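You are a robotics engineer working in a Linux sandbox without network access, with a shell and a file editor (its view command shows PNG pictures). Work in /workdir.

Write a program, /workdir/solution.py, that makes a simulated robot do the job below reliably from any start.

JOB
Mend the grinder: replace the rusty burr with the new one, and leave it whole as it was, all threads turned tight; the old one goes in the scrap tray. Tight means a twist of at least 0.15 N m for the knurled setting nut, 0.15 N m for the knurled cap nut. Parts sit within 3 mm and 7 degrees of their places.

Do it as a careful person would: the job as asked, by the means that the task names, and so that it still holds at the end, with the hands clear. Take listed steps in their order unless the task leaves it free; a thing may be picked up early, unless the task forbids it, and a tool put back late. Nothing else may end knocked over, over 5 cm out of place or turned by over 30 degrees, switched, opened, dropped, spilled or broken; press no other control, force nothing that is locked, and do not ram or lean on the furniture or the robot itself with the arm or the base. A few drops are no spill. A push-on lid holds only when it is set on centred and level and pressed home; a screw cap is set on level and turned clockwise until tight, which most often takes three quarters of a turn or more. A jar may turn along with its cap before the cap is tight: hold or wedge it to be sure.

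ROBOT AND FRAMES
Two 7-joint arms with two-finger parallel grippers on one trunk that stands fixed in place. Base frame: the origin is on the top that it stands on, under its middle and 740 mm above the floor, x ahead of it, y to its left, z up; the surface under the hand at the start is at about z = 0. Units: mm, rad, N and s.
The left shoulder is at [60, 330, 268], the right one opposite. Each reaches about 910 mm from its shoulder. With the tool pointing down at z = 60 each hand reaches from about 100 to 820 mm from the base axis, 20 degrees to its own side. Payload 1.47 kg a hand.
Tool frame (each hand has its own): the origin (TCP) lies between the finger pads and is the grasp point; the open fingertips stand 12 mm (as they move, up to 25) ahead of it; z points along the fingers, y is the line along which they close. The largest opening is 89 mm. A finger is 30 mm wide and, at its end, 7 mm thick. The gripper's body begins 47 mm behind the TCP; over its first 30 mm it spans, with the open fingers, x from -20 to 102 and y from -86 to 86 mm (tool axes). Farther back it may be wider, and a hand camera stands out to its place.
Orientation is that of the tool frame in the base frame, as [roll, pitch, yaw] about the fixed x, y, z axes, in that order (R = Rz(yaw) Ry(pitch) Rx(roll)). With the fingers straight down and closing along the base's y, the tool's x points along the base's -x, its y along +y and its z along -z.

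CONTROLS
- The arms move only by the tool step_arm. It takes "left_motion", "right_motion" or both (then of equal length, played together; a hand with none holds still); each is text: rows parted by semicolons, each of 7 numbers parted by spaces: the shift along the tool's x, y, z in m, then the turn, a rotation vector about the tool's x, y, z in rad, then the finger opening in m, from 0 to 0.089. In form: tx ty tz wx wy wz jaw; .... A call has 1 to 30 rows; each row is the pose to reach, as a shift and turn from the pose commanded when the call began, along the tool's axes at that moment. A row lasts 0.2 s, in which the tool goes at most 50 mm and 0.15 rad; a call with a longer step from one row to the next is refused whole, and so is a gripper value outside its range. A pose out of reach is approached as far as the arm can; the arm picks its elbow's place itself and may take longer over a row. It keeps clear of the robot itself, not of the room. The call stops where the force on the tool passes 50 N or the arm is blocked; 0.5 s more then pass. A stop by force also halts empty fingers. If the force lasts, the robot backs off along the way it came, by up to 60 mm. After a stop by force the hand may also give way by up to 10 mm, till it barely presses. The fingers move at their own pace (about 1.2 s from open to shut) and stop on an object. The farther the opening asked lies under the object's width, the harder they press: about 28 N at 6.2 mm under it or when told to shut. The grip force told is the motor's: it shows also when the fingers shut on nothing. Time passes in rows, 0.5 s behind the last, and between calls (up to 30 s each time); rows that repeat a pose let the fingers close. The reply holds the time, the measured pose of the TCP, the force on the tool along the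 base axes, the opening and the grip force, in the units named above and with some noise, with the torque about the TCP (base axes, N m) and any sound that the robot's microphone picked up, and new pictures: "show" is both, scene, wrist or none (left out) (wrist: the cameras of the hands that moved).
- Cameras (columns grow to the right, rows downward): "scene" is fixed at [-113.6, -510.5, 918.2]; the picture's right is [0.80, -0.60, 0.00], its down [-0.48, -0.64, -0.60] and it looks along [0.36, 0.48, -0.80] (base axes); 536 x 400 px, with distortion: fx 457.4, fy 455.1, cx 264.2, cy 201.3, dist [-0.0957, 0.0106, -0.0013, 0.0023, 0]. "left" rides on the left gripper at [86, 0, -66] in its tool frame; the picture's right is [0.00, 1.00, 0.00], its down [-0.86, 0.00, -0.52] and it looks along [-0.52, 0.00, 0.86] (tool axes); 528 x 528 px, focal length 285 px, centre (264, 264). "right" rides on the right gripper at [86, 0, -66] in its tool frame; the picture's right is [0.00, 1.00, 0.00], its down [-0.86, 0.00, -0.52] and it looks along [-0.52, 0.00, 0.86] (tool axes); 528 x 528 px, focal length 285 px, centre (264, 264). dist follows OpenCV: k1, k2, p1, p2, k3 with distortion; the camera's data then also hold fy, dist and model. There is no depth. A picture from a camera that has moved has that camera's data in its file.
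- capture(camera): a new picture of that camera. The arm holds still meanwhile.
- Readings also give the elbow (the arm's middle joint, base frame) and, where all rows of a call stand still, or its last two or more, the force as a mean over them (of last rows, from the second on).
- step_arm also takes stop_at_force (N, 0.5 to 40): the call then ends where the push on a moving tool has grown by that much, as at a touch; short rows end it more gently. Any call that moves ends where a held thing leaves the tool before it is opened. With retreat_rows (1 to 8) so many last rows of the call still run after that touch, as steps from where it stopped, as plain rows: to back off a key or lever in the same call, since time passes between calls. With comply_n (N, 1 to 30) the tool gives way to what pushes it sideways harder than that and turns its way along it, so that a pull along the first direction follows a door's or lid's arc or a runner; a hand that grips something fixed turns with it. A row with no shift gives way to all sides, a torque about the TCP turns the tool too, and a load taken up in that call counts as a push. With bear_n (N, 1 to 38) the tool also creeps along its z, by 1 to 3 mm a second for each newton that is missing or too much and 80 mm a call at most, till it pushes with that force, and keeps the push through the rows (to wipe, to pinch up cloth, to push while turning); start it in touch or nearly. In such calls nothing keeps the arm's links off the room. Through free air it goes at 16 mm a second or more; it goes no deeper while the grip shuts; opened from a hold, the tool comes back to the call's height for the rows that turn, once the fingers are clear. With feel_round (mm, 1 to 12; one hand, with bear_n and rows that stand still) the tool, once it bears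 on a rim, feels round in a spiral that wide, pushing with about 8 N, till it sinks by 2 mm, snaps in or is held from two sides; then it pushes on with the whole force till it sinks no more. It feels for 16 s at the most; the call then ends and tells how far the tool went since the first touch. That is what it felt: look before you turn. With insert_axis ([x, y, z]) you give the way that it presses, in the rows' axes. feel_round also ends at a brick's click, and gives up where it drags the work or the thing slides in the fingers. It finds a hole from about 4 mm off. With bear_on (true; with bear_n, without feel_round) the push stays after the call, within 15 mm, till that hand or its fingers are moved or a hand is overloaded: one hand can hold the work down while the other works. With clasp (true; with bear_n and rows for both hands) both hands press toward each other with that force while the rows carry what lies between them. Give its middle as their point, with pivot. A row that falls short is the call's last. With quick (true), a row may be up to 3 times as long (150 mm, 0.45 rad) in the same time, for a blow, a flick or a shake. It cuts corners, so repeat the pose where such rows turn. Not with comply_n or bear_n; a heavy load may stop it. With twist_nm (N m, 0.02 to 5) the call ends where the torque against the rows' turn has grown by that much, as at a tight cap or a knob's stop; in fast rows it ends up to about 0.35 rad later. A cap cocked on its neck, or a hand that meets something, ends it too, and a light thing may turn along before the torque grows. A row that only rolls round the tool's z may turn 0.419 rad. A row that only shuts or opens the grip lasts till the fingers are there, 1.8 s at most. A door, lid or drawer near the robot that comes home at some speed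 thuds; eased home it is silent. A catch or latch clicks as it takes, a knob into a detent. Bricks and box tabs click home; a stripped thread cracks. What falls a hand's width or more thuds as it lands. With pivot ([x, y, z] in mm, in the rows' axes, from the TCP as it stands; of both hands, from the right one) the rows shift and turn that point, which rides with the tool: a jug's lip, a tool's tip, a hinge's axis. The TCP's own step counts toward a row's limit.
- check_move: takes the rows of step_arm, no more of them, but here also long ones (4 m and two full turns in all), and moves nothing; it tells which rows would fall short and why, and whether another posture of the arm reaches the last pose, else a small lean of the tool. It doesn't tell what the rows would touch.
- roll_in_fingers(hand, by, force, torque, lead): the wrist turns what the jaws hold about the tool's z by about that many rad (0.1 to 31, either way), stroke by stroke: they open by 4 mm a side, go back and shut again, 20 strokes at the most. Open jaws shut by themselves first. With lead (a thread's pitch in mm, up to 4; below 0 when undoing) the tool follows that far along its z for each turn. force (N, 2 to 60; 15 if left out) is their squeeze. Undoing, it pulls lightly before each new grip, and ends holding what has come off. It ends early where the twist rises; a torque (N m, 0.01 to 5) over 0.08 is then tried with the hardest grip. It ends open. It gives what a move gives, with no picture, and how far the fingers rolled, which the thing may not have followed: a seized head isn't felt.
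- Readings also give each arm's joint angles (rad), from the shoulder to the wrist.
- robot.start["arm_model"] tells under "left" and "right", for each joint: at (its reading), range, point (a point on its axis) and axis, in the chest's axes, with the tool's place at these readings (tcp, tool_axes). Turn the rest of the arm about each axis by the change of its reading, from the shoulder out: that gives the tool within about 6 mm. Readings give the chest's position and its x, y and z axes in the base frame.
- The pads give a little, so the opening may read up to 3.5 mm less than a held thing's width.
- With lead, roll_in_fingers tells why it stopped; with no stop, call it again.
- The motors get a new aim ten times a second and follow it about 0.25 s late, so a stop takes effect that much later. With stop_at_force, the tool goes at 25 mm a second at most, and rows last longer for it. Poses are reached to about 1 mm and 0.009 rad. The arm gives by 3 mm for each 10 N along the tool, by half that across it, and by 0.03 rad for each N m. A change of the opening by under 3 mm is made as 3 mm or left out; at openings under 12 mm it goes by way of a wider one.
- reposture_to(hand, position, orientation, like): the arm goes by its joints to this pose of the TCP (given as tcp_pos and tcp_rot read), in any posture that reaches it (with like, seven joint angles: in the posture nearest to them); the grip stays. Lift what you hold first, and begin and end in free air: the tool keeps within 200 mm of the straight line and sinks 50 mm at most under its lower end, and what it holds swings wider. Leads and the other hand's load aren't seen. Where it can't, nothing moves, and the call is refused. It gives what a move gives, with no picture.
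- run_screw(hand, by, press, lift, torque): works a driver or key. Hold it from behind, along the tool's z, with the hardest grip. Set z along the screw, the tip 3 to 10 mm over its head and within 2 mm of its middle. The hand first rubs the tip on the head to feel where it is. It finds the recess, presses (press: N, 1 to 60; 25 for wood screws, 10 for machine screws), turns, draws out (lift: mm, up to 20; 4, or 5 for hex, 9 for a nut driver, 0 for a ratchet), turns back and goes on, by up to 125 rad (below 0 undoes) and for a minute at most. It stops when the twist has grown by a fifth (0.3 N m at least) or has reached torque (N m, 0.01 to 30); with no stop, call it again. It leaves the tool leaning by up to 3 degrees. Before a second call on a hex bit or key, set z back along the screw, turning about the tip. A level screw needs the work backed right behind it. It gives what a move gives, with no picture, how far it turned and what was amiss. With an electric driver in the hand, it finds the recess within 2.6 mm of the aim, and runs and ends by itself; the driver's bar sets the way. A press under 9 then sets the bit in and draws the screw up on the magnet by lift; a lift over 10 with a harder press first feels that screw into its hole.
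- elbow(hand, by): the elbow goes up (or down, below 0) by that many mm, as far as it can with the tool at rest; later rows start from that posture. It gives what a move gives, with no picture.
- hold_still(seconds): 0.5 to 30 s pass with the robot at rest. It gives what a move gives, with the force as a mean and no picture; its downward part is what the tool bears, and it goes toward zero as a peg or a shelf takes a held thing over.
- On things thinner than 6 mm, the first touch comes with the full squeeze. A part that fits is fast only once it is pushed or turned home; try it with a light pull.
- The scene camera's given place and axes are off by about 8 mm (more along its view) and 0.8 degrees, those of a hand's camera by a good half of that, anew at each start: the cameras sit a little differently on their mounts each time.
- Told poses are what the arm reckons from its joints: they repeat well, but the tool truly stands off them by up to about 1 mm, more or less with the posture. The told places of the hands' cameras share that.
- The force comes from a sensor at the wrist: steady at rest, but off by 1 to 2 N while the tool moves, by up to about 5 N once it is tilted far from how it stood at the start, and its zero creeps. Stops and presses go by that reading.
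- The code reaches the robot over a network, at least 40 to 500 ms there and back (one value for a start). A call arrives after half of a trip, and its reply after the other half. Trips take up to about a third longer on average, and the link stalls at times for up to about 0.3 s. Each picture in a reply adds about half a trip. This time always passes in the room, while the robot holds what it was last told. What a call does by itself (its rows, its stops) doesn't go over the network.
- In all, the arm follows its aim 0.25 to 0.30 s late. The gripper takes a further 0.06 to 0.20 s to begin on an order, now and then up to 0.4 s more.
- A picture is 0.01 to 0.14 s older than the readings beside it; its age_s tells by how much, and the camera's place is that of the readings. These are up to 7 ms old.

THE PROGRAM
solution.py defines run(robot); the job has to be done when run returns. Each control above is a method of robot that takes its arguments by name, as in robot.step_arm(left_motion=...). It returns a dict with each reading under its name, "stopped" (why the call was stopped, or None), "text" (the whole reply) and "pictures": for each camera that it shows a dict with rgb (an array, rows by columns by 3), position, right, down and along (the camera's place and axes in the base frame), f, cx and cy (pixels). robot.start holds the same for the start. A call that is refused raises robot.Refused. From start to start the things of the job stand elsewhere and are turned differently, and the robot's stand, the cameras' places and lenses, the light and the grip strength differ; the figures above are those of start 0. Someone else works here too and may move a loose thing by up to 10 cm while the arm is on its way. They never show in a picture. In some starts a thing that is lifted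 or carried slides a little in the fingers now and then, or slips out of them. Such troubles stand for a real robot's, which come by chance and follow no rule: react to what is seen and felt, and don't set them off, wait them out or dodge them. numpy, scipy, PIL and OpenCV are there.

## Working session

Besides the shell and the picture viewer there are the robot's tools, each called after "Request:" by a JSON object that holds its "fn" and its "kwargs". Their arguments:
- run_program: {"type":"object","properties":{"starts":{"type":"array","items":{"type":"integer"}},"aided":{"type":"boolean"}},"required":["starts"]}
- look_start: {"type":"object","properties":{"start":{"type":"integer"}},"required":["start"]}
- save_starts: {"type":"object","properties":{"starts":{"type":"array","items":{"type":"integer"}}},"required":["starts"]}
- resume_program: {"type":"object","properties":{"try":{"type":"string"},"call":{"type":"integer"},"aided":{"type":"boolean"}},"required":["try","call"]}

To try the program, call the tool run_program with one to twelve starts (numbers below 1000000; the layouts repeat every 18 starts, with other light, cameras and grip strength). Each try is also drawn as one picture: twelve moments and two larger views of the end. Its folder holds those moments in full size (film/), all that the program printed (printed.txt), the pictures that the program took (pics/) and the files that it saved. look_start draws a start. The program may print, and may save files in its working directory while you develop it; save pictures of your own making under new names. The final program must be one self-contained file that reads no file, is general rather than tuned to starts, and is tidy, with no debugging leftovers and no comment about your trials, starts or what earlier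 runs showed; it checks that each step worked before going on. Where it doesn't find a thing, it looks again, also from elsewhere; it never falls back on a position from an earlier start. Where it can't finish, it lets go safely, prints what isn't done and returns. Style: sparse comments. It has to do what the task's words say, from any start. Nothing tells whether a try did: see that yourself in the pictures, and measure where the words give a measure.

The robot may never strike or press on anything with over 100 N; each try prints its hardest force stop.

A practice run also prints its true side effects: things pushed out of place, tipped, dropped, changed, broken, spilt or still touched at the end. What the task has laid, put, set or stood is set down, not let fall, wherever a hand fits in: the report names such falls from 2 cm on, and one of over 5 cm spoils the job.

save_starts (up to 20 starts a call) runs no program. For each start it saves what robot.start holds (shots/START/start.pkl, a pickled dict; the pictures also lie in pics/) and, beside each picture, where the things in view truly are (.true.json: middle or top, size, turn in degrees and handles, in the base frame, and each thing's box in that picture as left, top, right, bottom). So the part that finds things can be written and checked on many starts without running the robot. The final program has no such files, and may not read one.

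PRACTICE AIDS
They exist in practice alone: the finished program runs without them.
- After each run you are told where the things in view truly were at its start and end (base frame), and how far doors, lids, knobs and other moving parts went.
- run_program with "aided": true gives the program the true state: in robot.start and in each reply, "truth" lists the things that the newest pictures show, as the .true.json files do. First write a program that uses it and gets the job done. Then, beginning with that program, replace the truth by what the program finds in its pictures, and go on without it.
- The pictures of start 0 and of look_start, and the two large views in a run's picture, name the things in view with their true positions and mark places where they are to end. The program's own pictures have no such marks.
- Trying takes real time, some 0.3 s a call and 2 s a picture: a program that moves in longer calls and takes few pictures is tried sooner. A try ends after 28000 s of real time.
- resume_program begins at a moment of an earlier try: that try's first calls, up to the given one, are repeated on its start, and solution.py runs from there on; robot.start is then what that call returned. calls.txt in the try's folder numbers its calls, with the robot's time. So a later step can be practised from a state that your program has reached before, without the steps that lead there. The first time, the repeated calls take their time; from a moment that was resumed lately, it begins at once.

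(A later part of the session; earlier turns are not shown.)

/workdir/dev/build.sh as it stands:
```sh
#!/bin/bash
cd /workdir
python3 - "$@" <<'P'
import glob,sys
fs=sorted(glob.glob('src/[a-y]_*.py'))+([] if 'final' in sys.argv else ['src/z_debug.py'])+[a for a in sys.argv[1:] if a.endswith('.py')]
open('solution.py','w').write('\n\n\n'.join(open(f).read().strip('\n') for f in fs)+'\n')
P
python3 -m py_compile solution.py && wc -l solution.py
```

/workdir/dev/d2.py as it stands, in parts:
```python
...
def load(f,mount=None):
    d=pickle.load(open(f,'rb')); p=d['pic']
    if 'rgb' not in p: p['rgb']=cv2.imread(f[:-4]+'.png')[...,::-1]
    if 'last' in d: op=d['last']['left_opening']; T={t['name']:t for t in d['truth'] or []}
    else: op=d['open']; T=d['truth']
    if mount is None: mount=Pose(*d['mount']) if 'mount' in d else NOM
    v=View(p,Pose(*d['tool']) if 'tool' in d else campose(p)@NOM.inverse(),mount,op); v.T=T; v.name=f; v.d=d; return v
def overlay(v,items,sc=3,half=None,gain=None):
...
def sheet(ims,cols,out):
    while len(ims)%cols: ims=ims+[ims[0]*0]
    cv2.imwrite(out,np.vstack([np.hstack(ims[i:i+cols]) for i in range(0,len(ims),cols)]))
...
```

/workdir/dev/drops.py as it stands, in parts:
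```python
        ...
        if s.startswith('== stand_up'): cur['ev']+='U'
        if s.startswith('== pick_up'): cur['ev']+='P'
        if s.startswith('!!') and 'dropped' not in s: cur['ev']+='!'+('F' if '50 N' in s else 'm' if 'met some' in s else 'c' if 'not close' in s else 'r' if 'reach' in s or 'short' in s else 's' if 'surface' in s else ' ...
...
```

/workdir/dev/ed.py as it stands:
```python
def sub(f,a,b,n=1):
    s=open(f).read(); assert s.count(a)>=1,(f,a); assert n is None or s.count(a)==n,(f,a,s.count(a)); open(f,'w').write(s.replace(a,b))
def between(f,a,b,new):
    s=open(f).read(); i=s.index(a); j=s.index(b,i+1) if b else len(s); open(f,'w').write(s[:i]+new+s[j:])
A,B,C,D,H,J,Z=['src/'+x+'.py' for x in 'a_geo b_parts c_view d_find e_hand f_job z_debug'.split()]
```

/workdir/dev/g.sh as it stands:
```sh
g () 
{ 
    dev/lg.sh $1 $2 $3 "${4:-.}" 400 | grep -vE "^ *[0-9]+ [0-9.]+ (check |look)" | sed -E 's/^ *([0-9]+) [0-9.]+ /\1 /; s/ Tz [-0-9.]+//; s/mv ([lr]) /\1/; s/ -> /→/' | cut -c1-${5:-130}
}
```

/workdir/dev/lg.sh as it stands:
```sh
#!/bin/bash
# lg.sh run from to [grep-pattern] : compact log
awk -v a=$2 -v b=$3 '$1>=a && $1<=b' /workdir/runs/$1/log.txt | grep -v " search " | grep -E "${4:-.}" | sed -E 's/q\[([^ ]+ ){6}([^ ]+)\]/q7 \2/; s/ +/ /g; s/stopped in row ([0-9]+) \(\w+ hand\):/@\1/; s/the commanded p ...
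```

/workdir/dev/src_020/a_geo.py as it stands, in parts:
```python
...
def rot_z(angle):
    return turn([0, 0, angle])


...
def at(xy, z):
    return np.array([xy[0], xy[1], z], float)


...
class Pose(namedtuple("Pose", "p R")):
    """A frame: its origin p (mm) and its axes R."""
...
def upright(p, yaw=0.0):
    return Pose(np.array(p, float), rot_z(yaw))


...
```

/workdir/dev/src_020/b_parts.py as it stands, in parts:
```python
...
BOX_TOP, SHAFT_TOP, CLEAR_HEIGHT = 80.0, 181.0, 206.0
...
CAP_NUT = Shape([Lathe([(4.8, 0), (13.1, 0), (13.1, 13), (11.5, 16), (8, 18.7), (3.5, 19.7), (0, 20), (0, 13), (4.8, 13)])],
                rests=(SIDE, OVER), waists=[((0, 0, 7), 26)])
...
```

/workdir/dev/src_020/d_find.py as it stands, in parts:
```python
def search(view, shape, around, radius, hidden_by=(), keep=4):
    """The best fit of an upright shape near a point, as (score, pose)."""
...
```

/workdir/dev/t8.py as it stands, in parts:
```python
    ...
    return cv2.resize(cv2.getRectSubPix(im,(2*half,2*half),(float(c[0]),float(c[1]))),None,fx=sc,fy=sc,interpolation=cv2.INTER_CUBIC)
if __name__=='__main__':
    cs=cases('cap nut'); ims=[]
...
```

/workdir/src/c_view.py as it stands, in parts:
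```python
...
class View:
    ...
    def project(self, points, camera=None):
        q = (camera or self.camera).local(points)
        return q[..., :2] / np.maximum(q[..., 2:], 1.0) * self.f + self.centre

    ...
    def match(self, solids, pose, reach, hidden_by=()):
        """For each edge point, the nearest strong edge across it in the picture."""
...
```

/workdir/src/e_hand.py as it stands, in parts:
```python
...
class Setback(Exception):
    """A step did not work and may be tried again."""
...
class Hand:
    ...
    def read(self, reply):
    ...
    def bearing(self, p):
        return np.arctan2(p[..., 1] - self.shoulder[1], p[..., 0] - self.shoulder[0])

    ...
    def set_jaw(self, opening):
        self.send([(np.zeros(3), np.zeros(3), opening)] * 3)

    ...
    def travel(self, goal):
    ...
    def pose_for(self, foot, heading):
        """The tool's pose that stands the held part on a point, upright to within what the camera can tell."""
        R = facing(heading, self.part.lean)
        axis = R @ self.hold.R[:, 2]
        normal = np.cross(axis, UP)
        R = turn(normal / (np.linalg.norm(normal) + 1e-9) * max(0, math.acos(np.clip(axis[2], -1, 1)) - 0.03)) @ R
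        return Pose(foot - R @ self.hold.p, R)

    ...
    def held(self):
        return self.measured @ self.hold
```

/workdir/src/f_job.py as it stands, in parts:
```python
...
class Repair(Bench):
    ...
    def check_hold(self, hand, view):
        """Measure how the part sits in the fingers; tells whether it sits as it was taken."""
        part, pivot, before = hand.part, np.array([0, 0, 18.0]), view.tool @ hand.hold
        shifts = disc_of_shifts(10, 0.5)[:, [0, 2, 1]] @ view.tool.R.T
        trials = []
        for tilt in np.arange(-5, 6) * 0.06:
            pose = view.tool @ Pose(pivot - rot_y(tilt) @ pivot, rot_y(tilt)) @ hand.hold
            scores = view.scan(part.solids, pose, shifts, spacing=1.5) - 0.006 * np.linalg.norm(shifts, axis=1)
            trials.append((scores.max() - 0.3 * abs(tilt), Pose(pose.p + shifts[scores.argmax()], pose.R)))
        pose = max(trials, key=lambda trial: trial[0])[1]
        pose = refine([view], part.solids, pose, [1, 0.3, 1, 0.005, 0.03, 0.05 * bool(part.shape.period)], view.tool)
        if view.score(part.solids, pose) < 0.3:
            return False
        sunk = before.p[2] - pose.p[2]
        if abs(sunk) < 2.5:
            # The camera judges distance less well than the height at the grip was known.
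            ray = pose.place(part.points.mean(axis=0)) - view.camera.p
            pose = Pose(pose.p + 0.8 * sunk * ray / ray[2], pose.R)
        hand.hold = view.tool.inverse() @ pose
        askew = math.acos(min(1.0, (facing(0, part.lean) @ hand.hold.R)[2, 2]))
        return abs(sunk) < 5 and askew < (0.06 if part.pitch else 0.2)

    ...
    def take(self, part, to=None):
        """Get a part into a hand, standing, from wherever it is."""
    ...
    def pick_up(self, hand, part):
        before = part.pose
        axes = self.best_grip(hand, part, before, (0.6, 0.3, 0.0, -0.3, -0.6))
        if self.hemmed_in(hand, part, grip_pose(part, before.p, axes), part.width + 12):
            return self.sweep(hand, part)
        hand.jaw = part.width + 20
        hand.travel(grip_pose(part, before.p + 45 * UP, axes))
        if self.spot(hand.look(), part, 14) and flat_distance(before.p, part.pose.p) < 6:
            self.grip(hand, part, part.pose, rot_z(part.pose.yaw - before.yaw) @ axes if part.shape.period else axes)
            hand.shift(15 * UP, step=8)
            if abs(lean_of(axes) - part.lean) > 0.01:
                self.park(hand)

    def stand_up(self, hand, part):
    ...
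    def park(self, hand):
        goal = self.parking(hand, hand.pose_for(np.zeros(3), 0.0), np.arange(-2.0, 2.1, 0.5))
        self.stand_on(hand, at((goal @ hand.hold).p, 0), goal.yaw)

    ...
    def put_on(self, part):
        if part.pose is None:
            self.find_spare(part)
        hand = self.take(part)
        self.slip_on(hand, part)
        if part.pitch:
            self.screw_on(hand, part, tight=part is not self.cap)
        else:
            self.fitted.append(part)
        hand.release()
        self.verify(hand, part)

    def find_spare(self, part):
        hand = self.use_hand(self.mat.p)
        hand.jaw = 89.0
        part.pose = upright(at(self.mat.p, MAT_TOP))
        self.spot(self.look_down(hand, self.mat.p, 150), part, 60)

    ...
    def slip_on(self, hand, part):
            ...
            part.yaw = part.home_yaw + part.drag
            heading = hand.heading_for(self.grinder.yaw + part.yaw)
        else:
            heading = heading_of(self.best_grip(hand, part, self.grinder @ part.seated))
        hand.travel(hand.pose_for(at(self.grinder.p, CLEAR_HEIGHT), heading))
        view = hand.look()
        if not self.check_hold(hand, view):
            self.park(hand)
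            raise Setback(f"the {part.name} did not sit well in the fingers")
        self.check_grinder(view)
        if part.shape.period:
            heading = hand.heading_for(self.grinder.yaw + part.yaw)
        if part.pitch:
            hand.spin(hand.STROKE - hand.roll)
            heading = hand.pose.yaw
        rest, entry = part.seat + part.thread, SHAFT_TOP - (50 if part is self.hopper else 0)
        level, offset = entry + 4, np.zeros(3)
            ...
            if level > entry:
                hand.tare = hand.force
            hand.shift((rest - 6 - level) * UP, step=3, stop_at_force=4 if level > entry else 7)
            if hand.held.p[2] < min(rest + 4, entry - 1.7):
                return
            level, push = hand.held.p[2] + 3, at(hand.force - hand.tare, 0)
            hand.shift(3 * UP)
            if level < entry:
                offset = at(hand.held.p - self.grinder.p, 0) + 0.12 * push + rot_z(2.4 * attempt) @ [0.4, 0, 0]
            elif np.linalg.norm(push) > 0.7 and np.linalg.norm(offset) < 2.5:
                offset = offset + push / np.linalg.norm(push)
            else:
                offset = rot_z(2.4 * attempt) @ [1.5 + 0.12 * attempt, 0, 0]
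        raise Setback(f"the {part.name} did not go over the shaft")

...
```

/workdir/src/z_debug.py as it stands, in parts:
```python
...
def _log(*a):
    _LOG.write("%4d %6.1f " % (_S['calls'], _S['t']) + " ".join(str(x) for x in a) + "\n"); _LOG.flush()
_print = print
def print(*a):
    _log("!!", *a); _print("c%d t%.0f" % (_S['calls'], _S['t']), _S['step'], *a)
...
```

```bash
cd /workdir && cat > dev/slips.py <<'EOF'
import re,glob,sys,collections
N=collections.defaultdict(list); T=collections.defaultdict(list)
for r in sys.argv[1:]:
  for d in sorted(glob.glob(f'runs/{r}_start*')):
    cur=None; zs=[]
    for l in open(d+'/log.txt'):
        m=re.search(r'== (\w+) ?(.*)',l)
        if m:
            if cur and zs: N[cur].append((d.split('start')[1],zs))
            cur=m[2] if m[1]=='slip_on' else None; zs=[]
        m=re.search(r'check_hold (.*?) (True|False) .* t([\d.]+)',l)
        if m and cur: T[m[1]].append(round(float(m[3]))); hz=float(re.search(r'hold \[(.*?)\]',l)[1].split()[2])
        if cur and ' mv ' in l and 'touch' in l: zs.append(round(eval(re.search(r'-> (\[.*?\])',l)[1])[2]-hz))
for k,v in N.items(): print(k,len(v),[(s,z) for s,z in v if len(z)>1])
for k,v in T.items(): print(k,sorted(collections.Counter(v).items()))
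EOF
python3 dev/slips.py 019 020 021
```

```text
new burr 24 [('15', [180, 179, 179, 169, 152, 80]), ('20', [108, 79]), ('6', [132, 80]), ('16', [140, 80]), ('26', [179, 181, 155, 154, 80]), ('33', [157, 80])]
spacer sleeve 23 [('16', [156, 114]), ('31', [155, 155, 155, 155, 155, 156, 156, 155, 155, 156, 155, 155]), ('31', [155, 155, 154, 155, 155, 155, 155, 114]), ('32', [157, 116]), ('37', [156, 156, 155, 114])]
hopper 20 []
setting nut 20 []
crank 20 [('20', [180, 180, 180, 158]), ('29', [168, 158]), ('30', [179, 181, 158]), ('36', [180, 158])]
cap nut 20 [('25', [181, 179]), ('16', [180, 181, 177]), ('27', [180, 178])]
new burr [(0, 20), (1, 5)]
spacer sleeve [(0, 15), (1, 7), (179, 1), (180, 2)]
hopper [(0, 18), (1, 2)]
setting nut [(0, 14), (1, 6)]
crank [(0, 13), (1, 4), (2, 1), (3, 1), (4, 1)]
cap nut [(0, 10), (1, 6), (2, 4), (4, 3), (7, 1)]
```

```bash
cd /workdir && grep -B1 "check_hold cap" runs/021_start28/log.txt | cut -c1-140 | awk 'NR%3!=0' | head -24; python3 - <<'EOF'
exec(open('dev/d2.py').read())
ims=[]
import re
L=open('runs/021_start28/log.txt').read().split('\n')
ns=[re.search(r'look (\S+)',L[i-1])[1] for i,l in enumerate(L) if 'check_hold cap' in l]
for n in ns[1:5]:
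    v=load(f'runs/021_start28/{n}.pkl'); hold=Pose(*v.d['hold'])
    ims.append(overlay(v,[(CAP_NUT.solids,v.tool@hold)],sc=4,half=190))
sheet(ims,4,'v/a.png')
EOF
```

```text
  71  186.5 look 008_l [269.8 -19.5  69.3]
  71  186.5 check_hold cap nut True hold [-0.4  0.2 27.3] 0.84 world [269.4 -19.3  42. ] y-153.0 t2.6 
 431 1056.3 look 055_l [356.1 129.1 232.7]
 431 1056.3 check_hold cap nut False hold [-1.4  0.2 27.1] 0.67 world [356.6 130.4 205.6] y-60.8 t7.2 
 436 1069.5 look 056_l [269.4 -18.6  69.2]
 436 1069.5 check_hold cap nut False hold [-1.3  0.3 27.3] 0.79 world [270.  -19.8  41.9] y0.2 t1.0 
 456 1111.4 look 059_l [356.2 128.7 233.2]
 456 1111.4 check_hold cap nut False hold [-0.4  0.2 27.5] 0.71 world [355.8 128.5 205.7] y68.1 t4.0 
 461 1124.5 look 060_l [269.7 -19.2  69.6]
 461 1124.5 check_hold cap nut True hold [ 0.2  0.2 27.6] 0.78 world [270.2 -20.4  42.1] y0.3 t3.5 
 481 1166.2 look 063_l [356.2 128.8 232.5]
 481 1166.2 check_hold cap nut False hold [-0.6  0.3 27.3] 0.61 world [356.2 129.4 205.2] y-61.0 t3.8 
 486 1179.1 look 064_l [310.5 -39.1  69.5]
 486 1179.1 check_hold cap nut True hold [ 0.2  0.3 27.4] 0.79 world [311.  -40.4  42.2] y3.2 t5.8 
 506 1221.0 look 067_l [356.  128.5 233.7]
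 506 1221.0 check_hold cap nut False hold [-1.1  0.3 27.6] 0.60 world [356.3 129.6 206.1] y-64.1 t4.3 
 511 1234.0 look 068_l [310.2 -39.3  69.4]
 511 1234.0 check_hold cap nut True hold [-0.3  0.3 27.6] 0.88 world [310.6 -40.3  41.8] y0.1 t4.7 
 562 1338.4 look 076_r [356.3 129.9 232.4]
 562 1338.4 check_hold cap nut True hold [-0.9 -0.3 26.7] 0.67 world [356.1 128.9 205.7] y166.0 t1.9 
```

View /workdir/v/a.png

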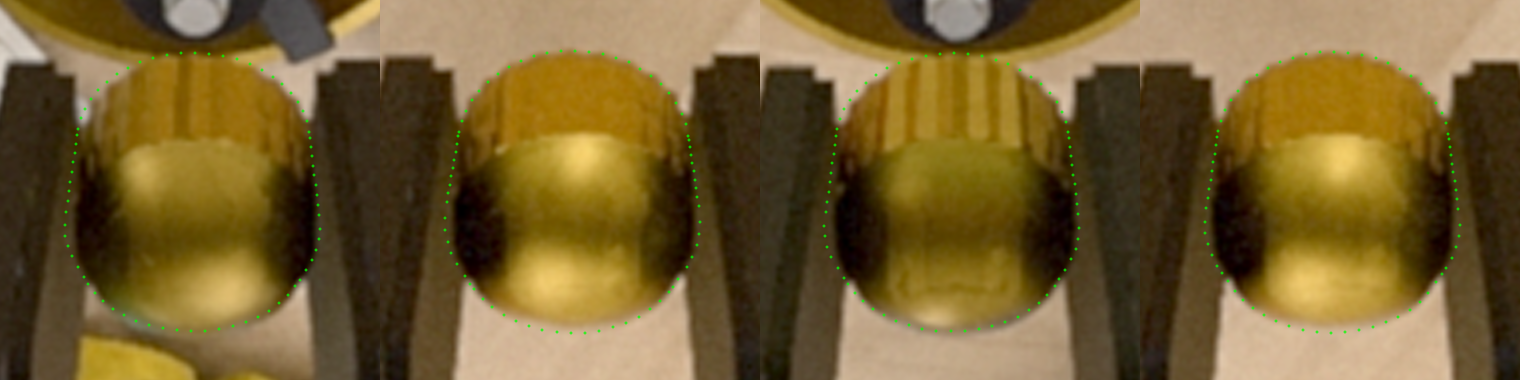

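```bash
cd /workdir && grep -H "check_hold.* False" runs/0*/log.txt | sed -E 's/runs.//; s/.log.txt: */ c/; s/world \[[^]]*\]//; s/check_hold//' | cut -c1-150 | grep -v 021_start28 | head -40
```

```text
018_start12 c650 1757.2  hopper False hold [14.8 -0.  75. ] 0.76  y116.5 t8.9 TRUE[[328.0, 145.0] y-63.0 t9 z[34.0, 116.0]]
019_start19 c240  531.0  spacer sleeve False hold [ 0.2 -0.2 37.7] 0.87  y15.4 t1.2 TRUE[[306.0, 129.0] y-152.0 t1 z[195.0, 212.0]]
020_start16 c841 1641.2  crank False hold [ 1.6  0.3 30.9] 0.64  y-56.5 t0.9 TRUE[[310.0, -49.0] y-56.0 t2 z[42.0, 79.0]]
020_start22 c522 1113.2  setting nut False hold [ 1.7 -0.1 30.8] 0.79  y-31.3 t1.4 TRUE[[290.0, 220.0] y-174.0 t2 z[42.0, 54.0]]
020_start22 c656 1520.8  crank False hold [ 1.  0. 31.] 0.54  y1.4 t1.0 TRUE[[306.0, 221.0] y1.0 t1 z[42.0, 79.0]]
021_start29 c88  219.5  crank False hold [ 0.   0.1 23.8] 0.75  y-79.1 t12.1 
021_start31 c81  219.1  cap nut False hold [ 0.4  0.  27.6] 0.89  y-147.8 t4.2 
021_start31 c291  651.2  spacer sleeve False hold [-0.8  0.  34.9] 0.89  y-4.8 t0.0 
```

```bash
cd /workdir && cat > /tmp/e.py <<'EOF'
exec(open('dev/ed.py').read())
sub(J,'''        trials = []
        for tilt in np.arange(-5, 6) * 0.06:
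''','''        trials, give = [], 0.003 if part is self.cap else 0.03     # a dome's outline does not show its tilt
        for tilt in np.arange(-10, 11, 2) * give:
''')
sub(J,'''[1, 0.3, 1, 0.005, 0.03, 0.05 * bool''','''[1, 0.3, 1, 0.005, give, 0.05 * bool''')
sub(J,'''            self.find_spare(part)
        hand = self.take(part)
''','''            self.find_spare(part)
        if self.hand.part is part:
            self.park(self.hand)    # after a setback it needs a fresh grip
        hand = self.take(part)
''')
sub(J,'''            self.park(hand)
            raise Setback(f"the {part.name} did not sit well''','''            raise Setback(f"the {part.name} did not sit well''')
sub(J,'''rot_z(2.4 * attempt) @ [0.4, 0, 0]''','''rot_z(2.4 * attempt) @ [1 + 0.15 * attempt, 0, 0]''')
EOF
python3 /tmp/e.py; cat > dev/x7.py <<'EOF'
def print(*a): _log("!!", *a)
_drops={}; _slip_on=Repair.slip_on
def _slip_on2(self,hand,part):
    if _drops.get(part.name,0)>=1 or part.name not in _which: return _slip_on(self,hand,part)
    _drops[part.name]=1
    off=rot_z(_rng.uniform(0,7))@[_rng.uniform(5,85),0,0]
    hand.travel(hand.pose_for(at(self.grinder.p+off,CLEAR_HEIGHT),hand.bearing(self.grinder.p)+_rng.uniform(-1,1)))
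    part.pose,part.lost=upright(at(hand.held.p,0)),True; hand.part=None; hand.set_jaw(60.0); hand.robot.hold_still(seconds=2)
    _log('DROP',part.name,1,off)
    raise Setback('dropped')
Repair.slip_on=_slip_on2
_run0=_run
def _run(robot):
    global _rng,_which
    _rng=np.random.default_rng(int(robot.start['pictures']['left']['rgb'].sum()))
    _which=['new burr','spacer sleeve']+list(_rng.choice(['hopper','setting nut','crank','cap nut'],2,replace=False))
    _run0(robot); _print(_which,[(s.__name__,p.name) for s,p in _S['job'].plan[:1]])
EOF
dev/build.sh dev/x7.py; sed -i "s/if s.startswith('== pick_up'): cur\['ev'\]+='P'/if s.startswith('== pick_up'): cur['ev']+='P'\n        if s.startswith('== sweep'): cur['ev']+='W'\n        if s.startswith('== lift_off'): cur['ev']+='O'\n        if s.startswith('== plan_search'): cur['ev']+=' DIG'/" dev/drops.py
```

```text
1750 solution.py
```

Request:
{"fn": "run_program", "kwargs": {"starts": [1,3,8,10,13,16,17], "aided": true}}

```text
start 1: the program ran to its end; ended at 991 s after 550 calls; force stops 0; side effects: none; picture: runs/025_start1/film.png
truly, at the start (base frame, mm): hand grinder middle [305.0, 129.0, 91.0], turned -125.0 degrees; new burr middle [315.0, -178.0, 23.0], turned -90.0 degrees; spacer sleeve middle [305.0, 129.0, 122.0], turned -125.0 degrees; brass hopper middle [305.0, 129.0, 114.0], turned -125.0 degrees; grinder crank middle [284.0, 98.0, 175.0], turned -125.0 degrees; knurled setting nut middle [305.0, 129.0, 152.0], turned -125.0 degrees; knurled cap nut middle [305.0, 129.0, 180.0], turned -125.0 degrees; rusty burr middle [305.0, 129.0, 97.0], turned -125.0 degrees; mill scrap top [306.0, 396.0, 4.0], turned -97.0 degrees; leaflet middle [591.0, 112.0, 133.0],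 turned -94.0 degrees; hand grinder drawer middle [292.0, 138.0, 28.0], slid to 0.0 (shut 0.0, open 60.0); scrap tray middle [306.0, 396.0, 15.0], turned -97.0 degrees; leaflet middle [609.0, 352.0, 753.0], turned -90.0 degrees; yellow t-shirt middle [563.0, 491.0, 32.0], its own corners (two of the hem, then the upper outer ends) [[484.0, 487.0, 1.0], [556.0, 495.0, 1.0], [612.0, 393.0, 1.0], [509.0, 568.0, 1.0]], the middle of its top edge [647.0, 469.0, 5.0], 21% lying open; spares mat middle [315.0, -178.0, 3.0], turned -90.0 degrees
truly, at the end (base frame, mm): hand grinder middle [305.0, 129.0, 91.0], turned -125.0 degrees; spacer sleeve middle [310.0, -61.0, 8.0], turned -172.0 degrees; brass hopper middle [415.0, 260.0, 34.0], turned -38.0 degrees; grinder crank middle [220.0, -40.0, 18.0], turned -148.0 degrees; knurled setting nut middle [390.0, -20.0, 6.0], turned -98.0 degrees; knurled cap nut middle [150.0, 41.0, 10.0], turned -119.0 degrees; rusty burr middle [308.0, 395.0, 21.0], turned -100.0 degrees; mill scrap top [306.0, 396.0, 4.0], turned -97.0 degrees; scrap tray middle [306.0, 396.0, 15.0], turned -97.0 degrees
truly, parts that move: hand grinder drawer slides from 0 (shut) to 60 (open) mm: 0 at the start, 0 to 0 on the way, 0 at the end
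['new burr', 'spacer sleeve', np.str_('crank'), np.str_('cap nut')] [('put_on', 'new burr')]
end t991 calls 550

start 3: the program ran to its end; ended at 1352 s after 998 calls; force stops 2, the hardest at 50 N; side effects: none; picture: runs/025_start3/film.png
truly, at the start (base frame, mm): hand grinder middle [200.0, -173.0, 91.0], turned -32.0 degrees; new burr middle [265.0, -378.0, 23.0], turned -90.0 degrees; spacer sleeve middle [200.0, -173.0, 122.0], turned -32.0 degrees; brass hopper middle [200.0, -173.0, 114.0], turned -32.0 degrees; grinder crank middle [231.0, -192.0, 175.0], turned -32.0 degrees; knurled setting nut middle [200.0, -173.0, 152.0], turned -32.0 degrees; knurled cap nut middle [200.0, -173.0, 180.0], turned -32.0 degrees; rusty burr middle [200.0, -173.0, 97.0], turned -32.0 degrees; mill scrap top [263.0, 184.0, 4.0], turned -74.0 degrees; leaflet middle [553.0, -61.0, 133.0], turned -88.0 degrees; hand grinder drawer middle [191.0, -187.0, 28.0], slid to -0.0 (shut 0.0, open 60.0); spares mat middle [265.0, -378.0, 3.0], turned -90.0 degrees; checked napkin middle [498.0, -454.0, 22.0], its own corners [[586.0, -397.0, 1.0], [525.0, -505.0, 1.0], [519.0, -530.0, 1.0], [391.0, -335.0, 1.0]], 26% lying open
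truly, at the end (base frame, mm): hand grinder middle [200.0, -172.0, 91.0], turned -32.0 degrees; new burr middle [200.0, -173.0, 97.0], turned 64.0 degrees; spacer sleeve middle [329.0, -123.0, 9.0], turned 39.0 degrees; brass hopper middle [370.0, -100.0, 34.0], turned -54.0 degrees; grinder crank middle [367.0, -233.0, 18.0], turned -61.0 degrees; knurled setting nut middle [190.0, 19.0, 6.0], turned -146.0 degrees; knurled cap nut middle [290.0, -40.0, 10.0], turned -128.0 degrees; rusty burr middle [264.0, 184.0, 21.0], turned -15.0 degrees; mill scrap top [263.0, 184.0, 4.0], turned -74.0 degrees; spares mat middle [265.0, -378.0, 3.0], turned -90.0 degrees; yellow t-shirt middle [513.0, 291.0, 32.0], its own corners (two of the hem, then the upper outer ends) [[434.0, 287.0, 1.0], [506.0, 295.0, 1.0], [562.0, 193.0, 1.0], [458.0, 368.0, 1.0]], the middle of its top edge [597.0, 269.0, 5.0], 21% lying open; checked napkin middle [498.0, -454.0, 22.0], its own corners [[586.0, -397.0, 1.0], [525.0, -505.0, 1.0], [519.0, -530.0, 1.0], [391.0, -335.0, 1.0]], 26% lying open
truly, parts that move: hand grinder drawer slides from 0 (shut) to 60 (open) mm: -0 at the start, -0 to -0 on the way, 0 at the end
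['new burr', 'spacer sleeve', np.str_('cap nut'), np.str_('setting nut')] [('put_on', 'spacer sleeve')]
end t1352 calls 998

start 8: the program ran to its end; ended at 1046 s after 755 calls; force stops 1, the hardest at 50 N; side effects: none; picture: runs/025_start8/film.png
truly, at the start (base frame, mm): hand grinder middle [194.0, -77.0, 91.0], turned -84.0 degrees; new burr middle [215.0, -428.0, 23.0], turned -90.0 degrees; spacer sleeve middle [194.0, -77.0, 122.0], turned -84.0 degrees; brass hopper middle [194.0, -77.0, 114.0], turned -84.0 degrees; grinder crank middle [198.0, -115.0, 175.0], turned -84.0 degrees; knurled setting nut middle [194.0, -77.0, 152.0], turned -84.0 degrees; knurled cap nut middle [194.0, -77.0, 180.0], turned -84.0 degrees; rusty burr middle [194.0, -77.0, 97.0], turned -84.0 degrees; mill scrap top [207.0, 147.0, 4.0], turned -98.0 degrees; leaflet middle [495.0, -148.0, 133.0], turned -92.0 degrees; hand grinder drawer middle [177.0, -79.0, 28.0], slid to 0.0 (shut 0.0, open 60.0); scrap tray middle [207.0, 147.0, 15.0], turned -98.0 degrees; yellow t-shirt middle [463.0, 241.0, 32.0], its own corners (two of the hem, then the upper outer ends) [[384.0, 237.0, 1.0], [456.0, 245.0, 1.0], [512.0, 143.0, 1.0], [408.0, 318.0, 1.0]], the middle of its top edge [547.0, 219.0, 5.0], 21% lying open; leaflet middle [509.0, 102.0, 753.0], turned -90.0 degrees; spares mat middle [215.0, -428.0, 3.0], turned -90.0 degrees; checked napkin middle [448.0, -504.0, 22.0], its own corners [[536.0, -447.0, 1.0], [475.0, -555.0, 1.0], [469.0, -580.0, 1.0], [341.0, -385.0, 1.0]], 26% lying open
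truly, at the end (base frame, mm): hand grinder middle [194.0, -77.0, 91.0], turned -84.0 degrees; new burr middle [310.0, -59.0, 37.0], turned 156.0 degrees; spacer sleeve middle [250.0, -181.0, 8.0], turned -2.0 degrees; brass hopper middle [335.0, -58.0, 34.0], turned -58.0 degrees; grinder crank middle [327.0, 51.0, 18.0], turned 63.0 degrees; knurled setting nut middle [330.0, -140.0, 6.0], turned 119.0 degrees; knurled cap nut middle [290.0, -221.0, 10.0], turned -175.0 degrees; rusty burr middle [206.0, 147.0, 21.0], turned -35.0 degrees; mill scrap top [207.0, 147.0, 4.0], turned -98.0 degrees; spares mat middle [215.0, -428.0, 3.0], turned -90.0 degrees; checked napkin middle [448.0, -504.0, 22.0], its own corners [[536.0, -447.0, 1.0], [475.0, -555.0, 1.0], [469.0, -580.0, 1.0], [341.0, -385.0, 1.0]], 26% lying open; yellow t-shirt middle [463.0, 241.0, 32.0], its own corners (two of the hem, then the upper outer ends) [[384.0, 237.0, 1.0], [456.0, 245.0, 1.0], [512.0, 143.0, 1.0], [408.0, 318.0, 1.0]], the middle of its top edge [547.0, 219.0, 5.0], 21% lying open
truly, parts that move: hand grinder drawer slides from 0 (shut) to 60 (open) mm: 0 at the start, 0 to 0 on the way, 0 at the end
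['new burr', 'spacer sleeve', np.str_('hopper'), np.str_('cap nut')] [('put_on', 'new burr')]
end t1046 calls 755

start 10: the program ran to its end; ended at 965 s after 490 calls; force stops 0; side effects: none; picture: runs/025_start10/film.png
truly, at the start (base frame, mm): hand grinder middle [356.0, 129.0, 91.0], turned -93.0 degrees; new burr middle [315.0, -228.0, 23.0], turned -90.0 degrees; spacer sleeve middle [356.0, 129.0, 122.0], turned -93.0 degrees; brass hopper middle [356.0, 129.0, 114.0], turned -93.0 degrees; grinder crank middle [354.0, 92.0, 175.0], turned -93.0 degrees; knurled setting nut middle [356.0, 129.0, 152.0], turned -93.0 degrees; knurled cap nut middle [356.0, 129.0, 180.0], turned -93.0 degrees; rusty burr middle [356.0, 129.0, 97.0], turned -93.0 degrees; mill scrap top [315.0, 352.0, 4.0], turned -90.0 degrees; leaflet middle [580.0, 52.0, 133.0], turned -86.0 degrees; hand grinder drawer middle [339.0, 130.0, 28.0], slid to 0.0 (shut 0.0, open 60.0); scrap tray middle [315.0, 352.0, 15.0], turned -90.0 degrees
truly, at the end (base frame, mm): hand grinder middle [356.0, 129.0, 91.0], turned -93.0 degrees; new burr middle [214.0, 234.0, 13.0], turned -141.0 degrees; spacer sleeve middle [270.0, 20.0, 8.0], turned -105.0 degrees; brass hopper middle [149.0, -120.0, 34.0], turned -79.0 degrees; grinder crank middle [189.0, 23.0, 18.0], turned -92.0 degrees; knurled setting nut middle [408.0, -60.0, 6.0], turned 24.0 degrees; knurled cap nut middle [310.0, -41.0, 10.0], turned 13.0 degrees; rusty burr middle [314.0, 352.0, 21.0], turned -55.0 degrees; mill scrap top [315.0, 352.0, 4.0], turned -90.0 degrees; scrap tray middle [315.0, 352.0, 15.0], turned -90.0 degrees
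truly, parts that move: hand grinder drawer slides from 0 (shut) to 60 (open) mm: 0 at the start, 0 to 0 on the way, 0 at the end
['new burr', 'spacer sleeve', np.str_('cap nut'), np.str_('hopper')] [('put_on', 'new burr')]
end t965 calls 490

start 13: the program ran to its end; ended at 1898 s after 1941 calls; force stops 0; side effects: none; picture: runs/025_start13/film.png
truly, at the start (base frame, mm): hand grinder middle [177.0, 126.0, 91.0], turned -34.0 degrees; new burr middle [215.0, -178.0, 23.0], turned -90.0 degrees; spacer sleeve middle [177.0, 126.0, 122.0], turned -34.0 degrees; brass hopper middle [177.0, 126.0, 114.0], turned -34.0 degrees; grinder crank middle [208.0, 105.0, 175.0], turned -34.0 degrees; knurled setting nut middle [177.0, 126.0, 152.0], turned -34.0 degrees; knurled cap nut middle [177.0, 126.0, 180.0], turned -34.0 degrees; rusty burr middle [177.0, 126.0, 97.0], turned -34.0 degrees; mill scrap top [210.0, 431.0, 4.0], turned -87.0 degrees; leaflet middle [509.0, 352.0, 753.0], turned -90.0 degrees; leaflet middle [471.0, 110.0, 133.0], turned -80.0 degrees; scrap tray middle [210.0, 431.0, 15.0], turned -87.0 degrees; hand grinder drawer middle [168.0, 112.0, 28.0], slid to 0.0 (shut 0.0, open 60.0)
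truly, at the end (base frame, mm): hand grinder middle [177.0, 126.0, 91.0], turned -34.0 degrees; new burr middle [178.0, 126.0, 97.0], turned 178.0 degrees; spacer sleeve middle [99.0, 257.0, 9.0], turned 82.0 degrees; brass hopper middle [272.0, 243.0, 34.0], turned -51.0 degrees; grinder crank middle [126.0, -47.0, 18.0], turned -132.0 degrees; knurled setting nut middle [309.0, 60.0, 6.0], turned -98.0 degrees; knurled cap nut middle [270.0, -21.0, 10.0], turned -132.0 degrees; rusty burr middle [212.0, 429.0, 21.0], turned 74.0 degrees; mill scrap top [210.0, 431.0, 4.0], turned -87.0 degrees; leaflet middle [509.0, 352.0, 753.0], turned -90.0 degrees; scrap tray middle [210.0, 431.0, 15.0], turned -87.0 degrees; yellow t-shirt middle [463.0, 491.0, 32.0], its own corners (two of the hem, then the upper outer ends) [[384.0, 487.0, 1.0], [456.0, 495.0, 1.0], [512.0, 393.0, 1.0], [408.0, 568.0, 1.0]], the middle of its top edge [547.0, 469.0, 5.0], 21% lying open
truly, parts that move: hand grinder drawer slides from 0 (shut) to 60 (open) mm: 0 at the start, 0 to 0 on the way, 0 at the end
['new burr', 'spacer sleeve', np.str_('hopper'), np.str_('crank')] [('put_on', 'spacer sleeve')]
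end t1898 calls 1941

start 16: the program ran to its end; ended at 1204 s after 1008 calls; force stops 1, the hardest at 50 N; side effects: none; picture: runs/025_start16/film.png
truly, at the start (base frame, mm): hand grinder middle [225.0, -205.0, 91.0], turned -65.0 degrees; new burr middle [265.0, -378.0, 23.0], turned -90.0 degrees; spacer sleeve middle [225.0, -205.0, 122.0], turned -65.0 degrees; brass hopper middle [225.0, -205.0, 114.0], turned -65.0 degrees; grinder crank middle [241.0, -239.0, 175.0], turned -65.0 degrees; knurled setting nut middle [225.0, -205.0, 152.0], turned -65.0 degrees; knurled cap nut middle [225.0, -205.0, 180.0], turned -65.0 degrees; rusty burr middle [225.0, -205.0, 97.0], turned -65.0 degrees; mill scrap top [245.0, 178.0, 4.0], turned -105.0 degrees; leaflet middle [521.0, -92.0, 133.0], turned -90.0 degrees; hand grinder drawer middle [210.0, -212.0, 28.0], slid to 0.0 (shut 0.0, open 60.0); spares mat middle [265.0, -378.0, 3.0], turned -90.0 degrees; scrap tray middle [245.0, 178.0, 15.0], turned -105.0 degrees; checked napkin middle [498.0, -454.0, 22.0], its own corners [[586.0, -397.0, 1.0], [525.0, -505.0, 1.0], [519.0, -530.0, 1.0], [391.0, -335.0, 1.0]], 26% lying open
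truly, at the end (base frame, mm): hand grinder middle [225.0, -205.0, 91.0], turned -65.0 degrees; new burr middle [225.0, -205.0, 97.0], turned -133.0 degrees; spacer sleeve middle [23.0, -238.0, 9.0], turned 138.0 degrees; brass hopper middle [350.0, 40.0, 34.0], turned -45.0 degrees; grinder crank middle [301.0, -39.0, 18.0], turned -30.0 degrees; knurled setting nut middle [170.0, 21.0, 6.0], turned 152.0 degrees; knurled cap nut middle [131.0, -80.0, 10.0], turned 121.0 degrees; rusty burr middle [245.0, 179.0, 21.0], turned -89.0 degrees; mill scrap top [245.0, 178.0, 4.0], turned -105.0 degrees; spares mat middle [265.0, -378.0, 3.0], turned -90.0 degrees; yellow t-shirt middle [513.0, 291.0, 32.0], its own corners (two of the hem, then the upper outer ends) [[434.0, 287.0, 1.0], [506.0, 295.0, 1.0], [562.0, 193.0, 1.0], [458.0, 368.0, 1.0]], the middle of its top edge [597.0, 269.0, 5.0], 21% lying open; checked napkin middle [498.0, -454.0, 22.0], its own corners [[586.0, -397.0, 1.0], [525.0, -505.0, 1.0], [519.0, -530.0, 1.0], [391.0, -335.0, 1.0]], 26% lying open
truly, parts that move: hand grinder drawer slides from 0 (shut) to 60 (open) mm: 0 at the start, 0 to 0 on the way, 0 at the end
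['new burr', 'spacer sleeve', np.str_('cap nut'), np.str_('crank')] [('put_on', 'spacer sleeve')]
end t1204 calls 1008

start 17: the program ran to its end; ended at 2014 s after 1877 calls; force stops 4, the hardest at 50 N; side effects: none; picture: runs/025_start17/film.png
truly, at the start (base frame, mm): hand grinder middle [256.0, -217.0, 91.0], turned -17.0 degrees; new burr middle [215.0, -428.0, 23.0], turned -90.0 degrees; spacer sleeve middle [256.0, -217.0, 122.0], turned -17.0 degrees; brass hopper middle [256.0, -217.0, 114.0], turned -17.0 degrees; grinder crank middle [291.0, -228.0, 175.0], turned -17.0 degrees; knurled setting nut middle [256.0, -217.0, 152.0], turned -17.0 degrees; knurled cap nut middle [256.0, -217.0, 180.0], turned -17.0 degrees; rusty burr middle [256.0, -217.0, 97.0], turned -17.0 degrees; mill scrap top [199.0, 133.0, 4.0], turned -106.0 degrees; leaflet middle [490.0, -109.0, 133.0], turned -95.0 degrees; hand grinder drawer middle [251.0, -233.0, 28.0], slid to 0.0 (shut 0.0, open 60.0); spares mat middle [215.0, -428.0, 3.0], turned -90.0 degrees
truly, at the end (base frame, mm): hand grinder middle [256.0, -217.0, 91.0], turned -17.0 degrees; new burr middle [255.0, -218.0, 97.0], turned -99.0 degrees; spacer sleeve middle [256.0, -217.0, 122.0], turned 127.0 degrees; brass hopper middle [256.0, -218.0, 114.0], turned -17.0 degrees; grinder crank middle [118.0, -134.0, 18.0], turned -110.0 degrees; knurled setting nut middle [270.0, -295.0, 13.0], turned 102.0 degrees; knurled cap nut middle [290.0, -60.0, 10.0], turned 178.0 degrees; rusty burr middle [199.0, 132.0, 21.0], turned -87.0 degrees; mill scrap top [199.0, 133.0, 4.0], turned -106.0 degrees; spares mat middle [215.0, -428.0, 3.0], turned -90.0 degrees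; checked napkin middle [448.0, -504.0, 22.0], its own corners [[536.0, -447.0, 1.0], [475.0, -555.0, 1.0], [469.0, -580.0, 1.0], [341.0, -385.0, 1.0]], 26% lying open; hand grinder drawer middle [251.0, -233.0, 28.0], slid to 0.0 (shut 0.0, open 60.0); yellow t-shirt middle [463.0, 241.0, 32.0], its own corners (two of the hem, then the upper outer ends) [[384.0, 237.0, 1.0], [456.0, 245.0, 1.0], [512.0, 143.0, 1.0], [408.0, 318.0, 1.0]], the middle of its top edge [547.0, 219.0, 5.0], 21% lying open
truly, parts that move: hand grinder drawer slides from 0 (shut) to 60 (open) mm: 0 at the start, 0 to 0 on the way, 0 at the end
['new burr', 'spacer sleeve', np.str_('setting nut'), np.str_('crank')] [('put_on', 'setting nut')]
end t2014 calls 1877
```

```bash
cd /workdir; python3 dev/drops.py 025 | cut -c1-200; source dev/g.sh; for s in 1 10; do echo "--$s"; g 025_start$s 215 2000 "DROP|guesses|!!|inspect .*TRUE" 175 | head -12; done
```

```text
start1
  c231 new (345,241) t103 z-13 495s Liiiiiiiiiiiiiiiiiiiii!N!o
start10
  c227 new (214,234) t103 z-13 444s Liiiiiiiiiiiiiiiiii!N!o
start13
  c235 new (235,181) t0 z0 280s LIPW!r LIPW!m LIPW LIPW LIP
  c411 space (99,257) t90 z-4 1054s Liiiiiiiiiiiiii!o Liiiiiiiiiiii!o Liiiiiiiiiiiiii!m Liiiiiiiiiiiiiiiiiiiiii!N!o
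start16
  c231 new (220,-113) t103 z-13 310s LiiiiIU LIU LIP
  c410 space (23,-238) t90 z-4 380s Liiiii!r Liiiiiiiiiiiiiiii!N!o
start17
  c239 new (158,-177) t103 z-13 459s LiIUW LiIU LiiiiIU LIP!oP
  c608 space (257,-263) t0 z80 592s Liiiiiii!o Lii!F L!o LiiiiiiIP LiiiiiiiiiIPP
  c1475 setti (270,-295) t34 z-3 301s Liiiiiiiiiiiiiiiiii!r L!F L!o L!o L!o L!o L!o!o!o!o!o
start3
  c268 new (145,6) t103 z-13 142s LIU LIP
  c357 space (329,-123) t90 z-4 603s Liiiiiiiiiiiiiiiiiiiiiiiiii!N!o
start8
  c236 new (310,-59) t167 z14 543s Liiiiiiiiiiiiiiiiiiiiii!N!o
--1
231 DROP new burr 1 [8.3 67.6 0. ]
231 !! dropped
238 guesses n2953 0.58 [360. 236.] t99 | 0.41 [437. 207.] t105 | 0.37 [354. 247.] t103 TRUE[[345,241] y-61.0 t103 z[-13,40]]
250 guesses n429 0.29 [360. 232.] t101 | 0.15 [358. 225.] t178 | 0.09 [352. 237.] t2 TRUE[[345,241] y-61.0 t103 z[-13,40]]
250 inspect new burr False [313.9 196.3 0. ] y0.0 t0.0 mid [313.9 196.3 0. ] TRUE[[345,241] y-61.0 t103 z[-13,40]]
264 guesses n429 0.18 [428. 195.] t99 | 0.06 [439. 216.] t177 | 0.06 [429. 199.] t2 TRUE[[345,241] y-61.0 t103 z[-13,40]]
264 inspect new burr False [313.9 196.3 0. ] y0.0 t0.0 mid [313.9 196.3 0. ] TRUE[[345,241] y-61.0 t103 z[-13,40]]
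269 guesses n2228 0.58 [300. 314.] t99 | 0.43 [344. 248.] t100 | 0.37 [356. 246.] t102 TRUE[[345,241] y-61.0 t103 z[-13,40]]
279 guesses n429 0.22 [305. 311.] t103 | 0.11 [304. 313.] t4 | 0.11 [315. 314.] t176 TRUE[[345,241] y-61.0 t103 z[-13,40]]
279 inspect new burr False [313.9 196.3 0. ] y0.0 t0.0 mid [313.9 196.3 0. ] TRUE[[345,241] y-61.0 t103 z[-13,40]]
293 guesses n429 0.38 [344. 241.] t107 | 0.21 [340. 249.] t177 | 0.12 [352. 238.] t2 TRUE[[345,241] y-61.0 t103 z[-13,40]]
293 inspect new burr False [313.9 196.3 0. ] y0.0 t0.0 mid [313.9 196.3 0. ] TRUE[[345,241] y-61.0 t103 z[-13,40]]
--10
227 DROP new burr 1 [-15.8 14.9 0. ]
227 !! dropped
234 guesses n1631 0.57 [214. 234.] t103 | 0.57 [214. 234.] t103 | 0.31 [322. -24.] t178 TRUE[[214,234] y-141.0 t103 z[-13,40]]
242 guesses n429 0.45 [214. 235.] t103 | 0.21 [214. 243.] t3 | 0.18 [216. 241.] t179 TRUE[[214,234] y-141.0 t103 z[-13,40]]
242 inspect new burr False [339.3 144. 0. ] y0.0 t0.0 mid [339.3 144. 0. ] TRUE[[214,234] y-141.0 t103 z[-13,40]]
247 guesses n1951 0.52 [214. 234.] t103 | 0.45 [224. 221.] t180 | 0.42 [221. 224.] t104 TRUE[[214,234] y-141.0 t103 z[-13,40]]
257 guesses n429 0.30 [221. 215.] t178 | 0.28 [214. 218.] t105 | 0.25 [218. 213.] t4 TRUE[[214,234] y-141.0 t103 z[-13,40]]
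257 inspect new burr False [339.3 144. 0. ] y0.0 t0.0 mid [339.3 144. 0. ] TRUE[[214,234] y-141.0 t103 z[-13,40]]
262 guesses n2218 0.57 [214. 234.] t103 | 0.57 [214. 234.] t103 | 0.44 [273. 28.] t2 TRUE[[214,234] y-141.0 t103 z[-13,40]]
276 guesses n429 0.26 [273. 17.] t177 | 0.18 [280. 17.] t2 | 0.15 [264. 14.] t105 TRUE[[214,234] y-141.0 t103 z[-13,40]]
276 inspect new burr False [339.3 144. 0. ] y0.0 t0.0 mid [339.3 144. 0. ] TRUE[[214,234] y-141.0 t103 z[-13,40]]
281 guesses n1783 0.60 [214. 234.] t103 | 0.58 [214. 234.] t102 | 0.33 [202. -136.] t101 TRUE[[214,234] y-141.0 t103 z[-13,40]]
```

```bash
cd /workdir && cat > dev/t14.py <<'EOF'
exec(open('dev/d2.py').read())
import re
NM={"hopper": "brass hopper", "crank": "grinder crank", "setting nut": "knurled setting nut", "cap nut": "knurled cap nut"}
def views_of(run,name,c0,c1=1e9):
    out=[]
    for l in open(f'runs/{run}/log.txt'):
        m=re.match(r'\s*(\d+)\s+\S+ look (\S+)',l)
        if m and c0<=int(m[1])<=c1:
            d=pickle.load(open(f'runs/{run}/{m[2]}.pkl','rb')); t=d['truth'].get(NM.get(name,name))
            if t: out.append((f'runs/{run}/{m[2]}.pkl',np.array(t['centre']),d))
    return out
def crop(v,p,size=90,px=256,mask=None):
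    c=v.project(p); half=size/2*v.f/np.linalg.norm(p-v.camera.p)
    g=170/np.percentile(v.rgb,80); im=np.clip(255*(v.rgb[...,::-1]*g/255)**0.7,0,255).astype(np.uint8) if mask is None else np.dstack([mask*255]*3).astype(np.uint8)
    s=px/2/half; M=np.array([[s,0,px/2-s*c[0]],[0,s,px/2-s*c[1]]]); im=cv2.warpAffine(im,M,(px,px),flags=cv2.INTER_CUBIC)
    cv2.putText(im,v.name[-9:-4],(3,14),0,0.45,(0,255,0)); return im
if __name__=='__main__' and len(sys.argv)>1:
    ims=[]
    for a in sys.argv[1:]:
        run,name,c0=a.split(':'); vs=views_of(run,name,int(c0)); 
        pick=[vs[0]]+sorted(vs[1:],key=lambda x:np.linalg.norm(x[2]['tool'][0]-x[1]))[:2]
        for f,p,d in pick:
            v=load(f); ims.append(crop(v,p,120))
    sheet(ims,6,'v/a.png')
EOF
python3 dev/t14.py "025_start1:new burr:232" "025_start10:new burr:228" "025_start8:new burr:237" "025_start3:spacer sleeve:358" "025_start13:spacer sleeve:412" "025_start16:spacer sleeve:411" "025_start17:spacer sleeve:609" "025_start17:setting nut:1476"
```

```text
(no output)
```

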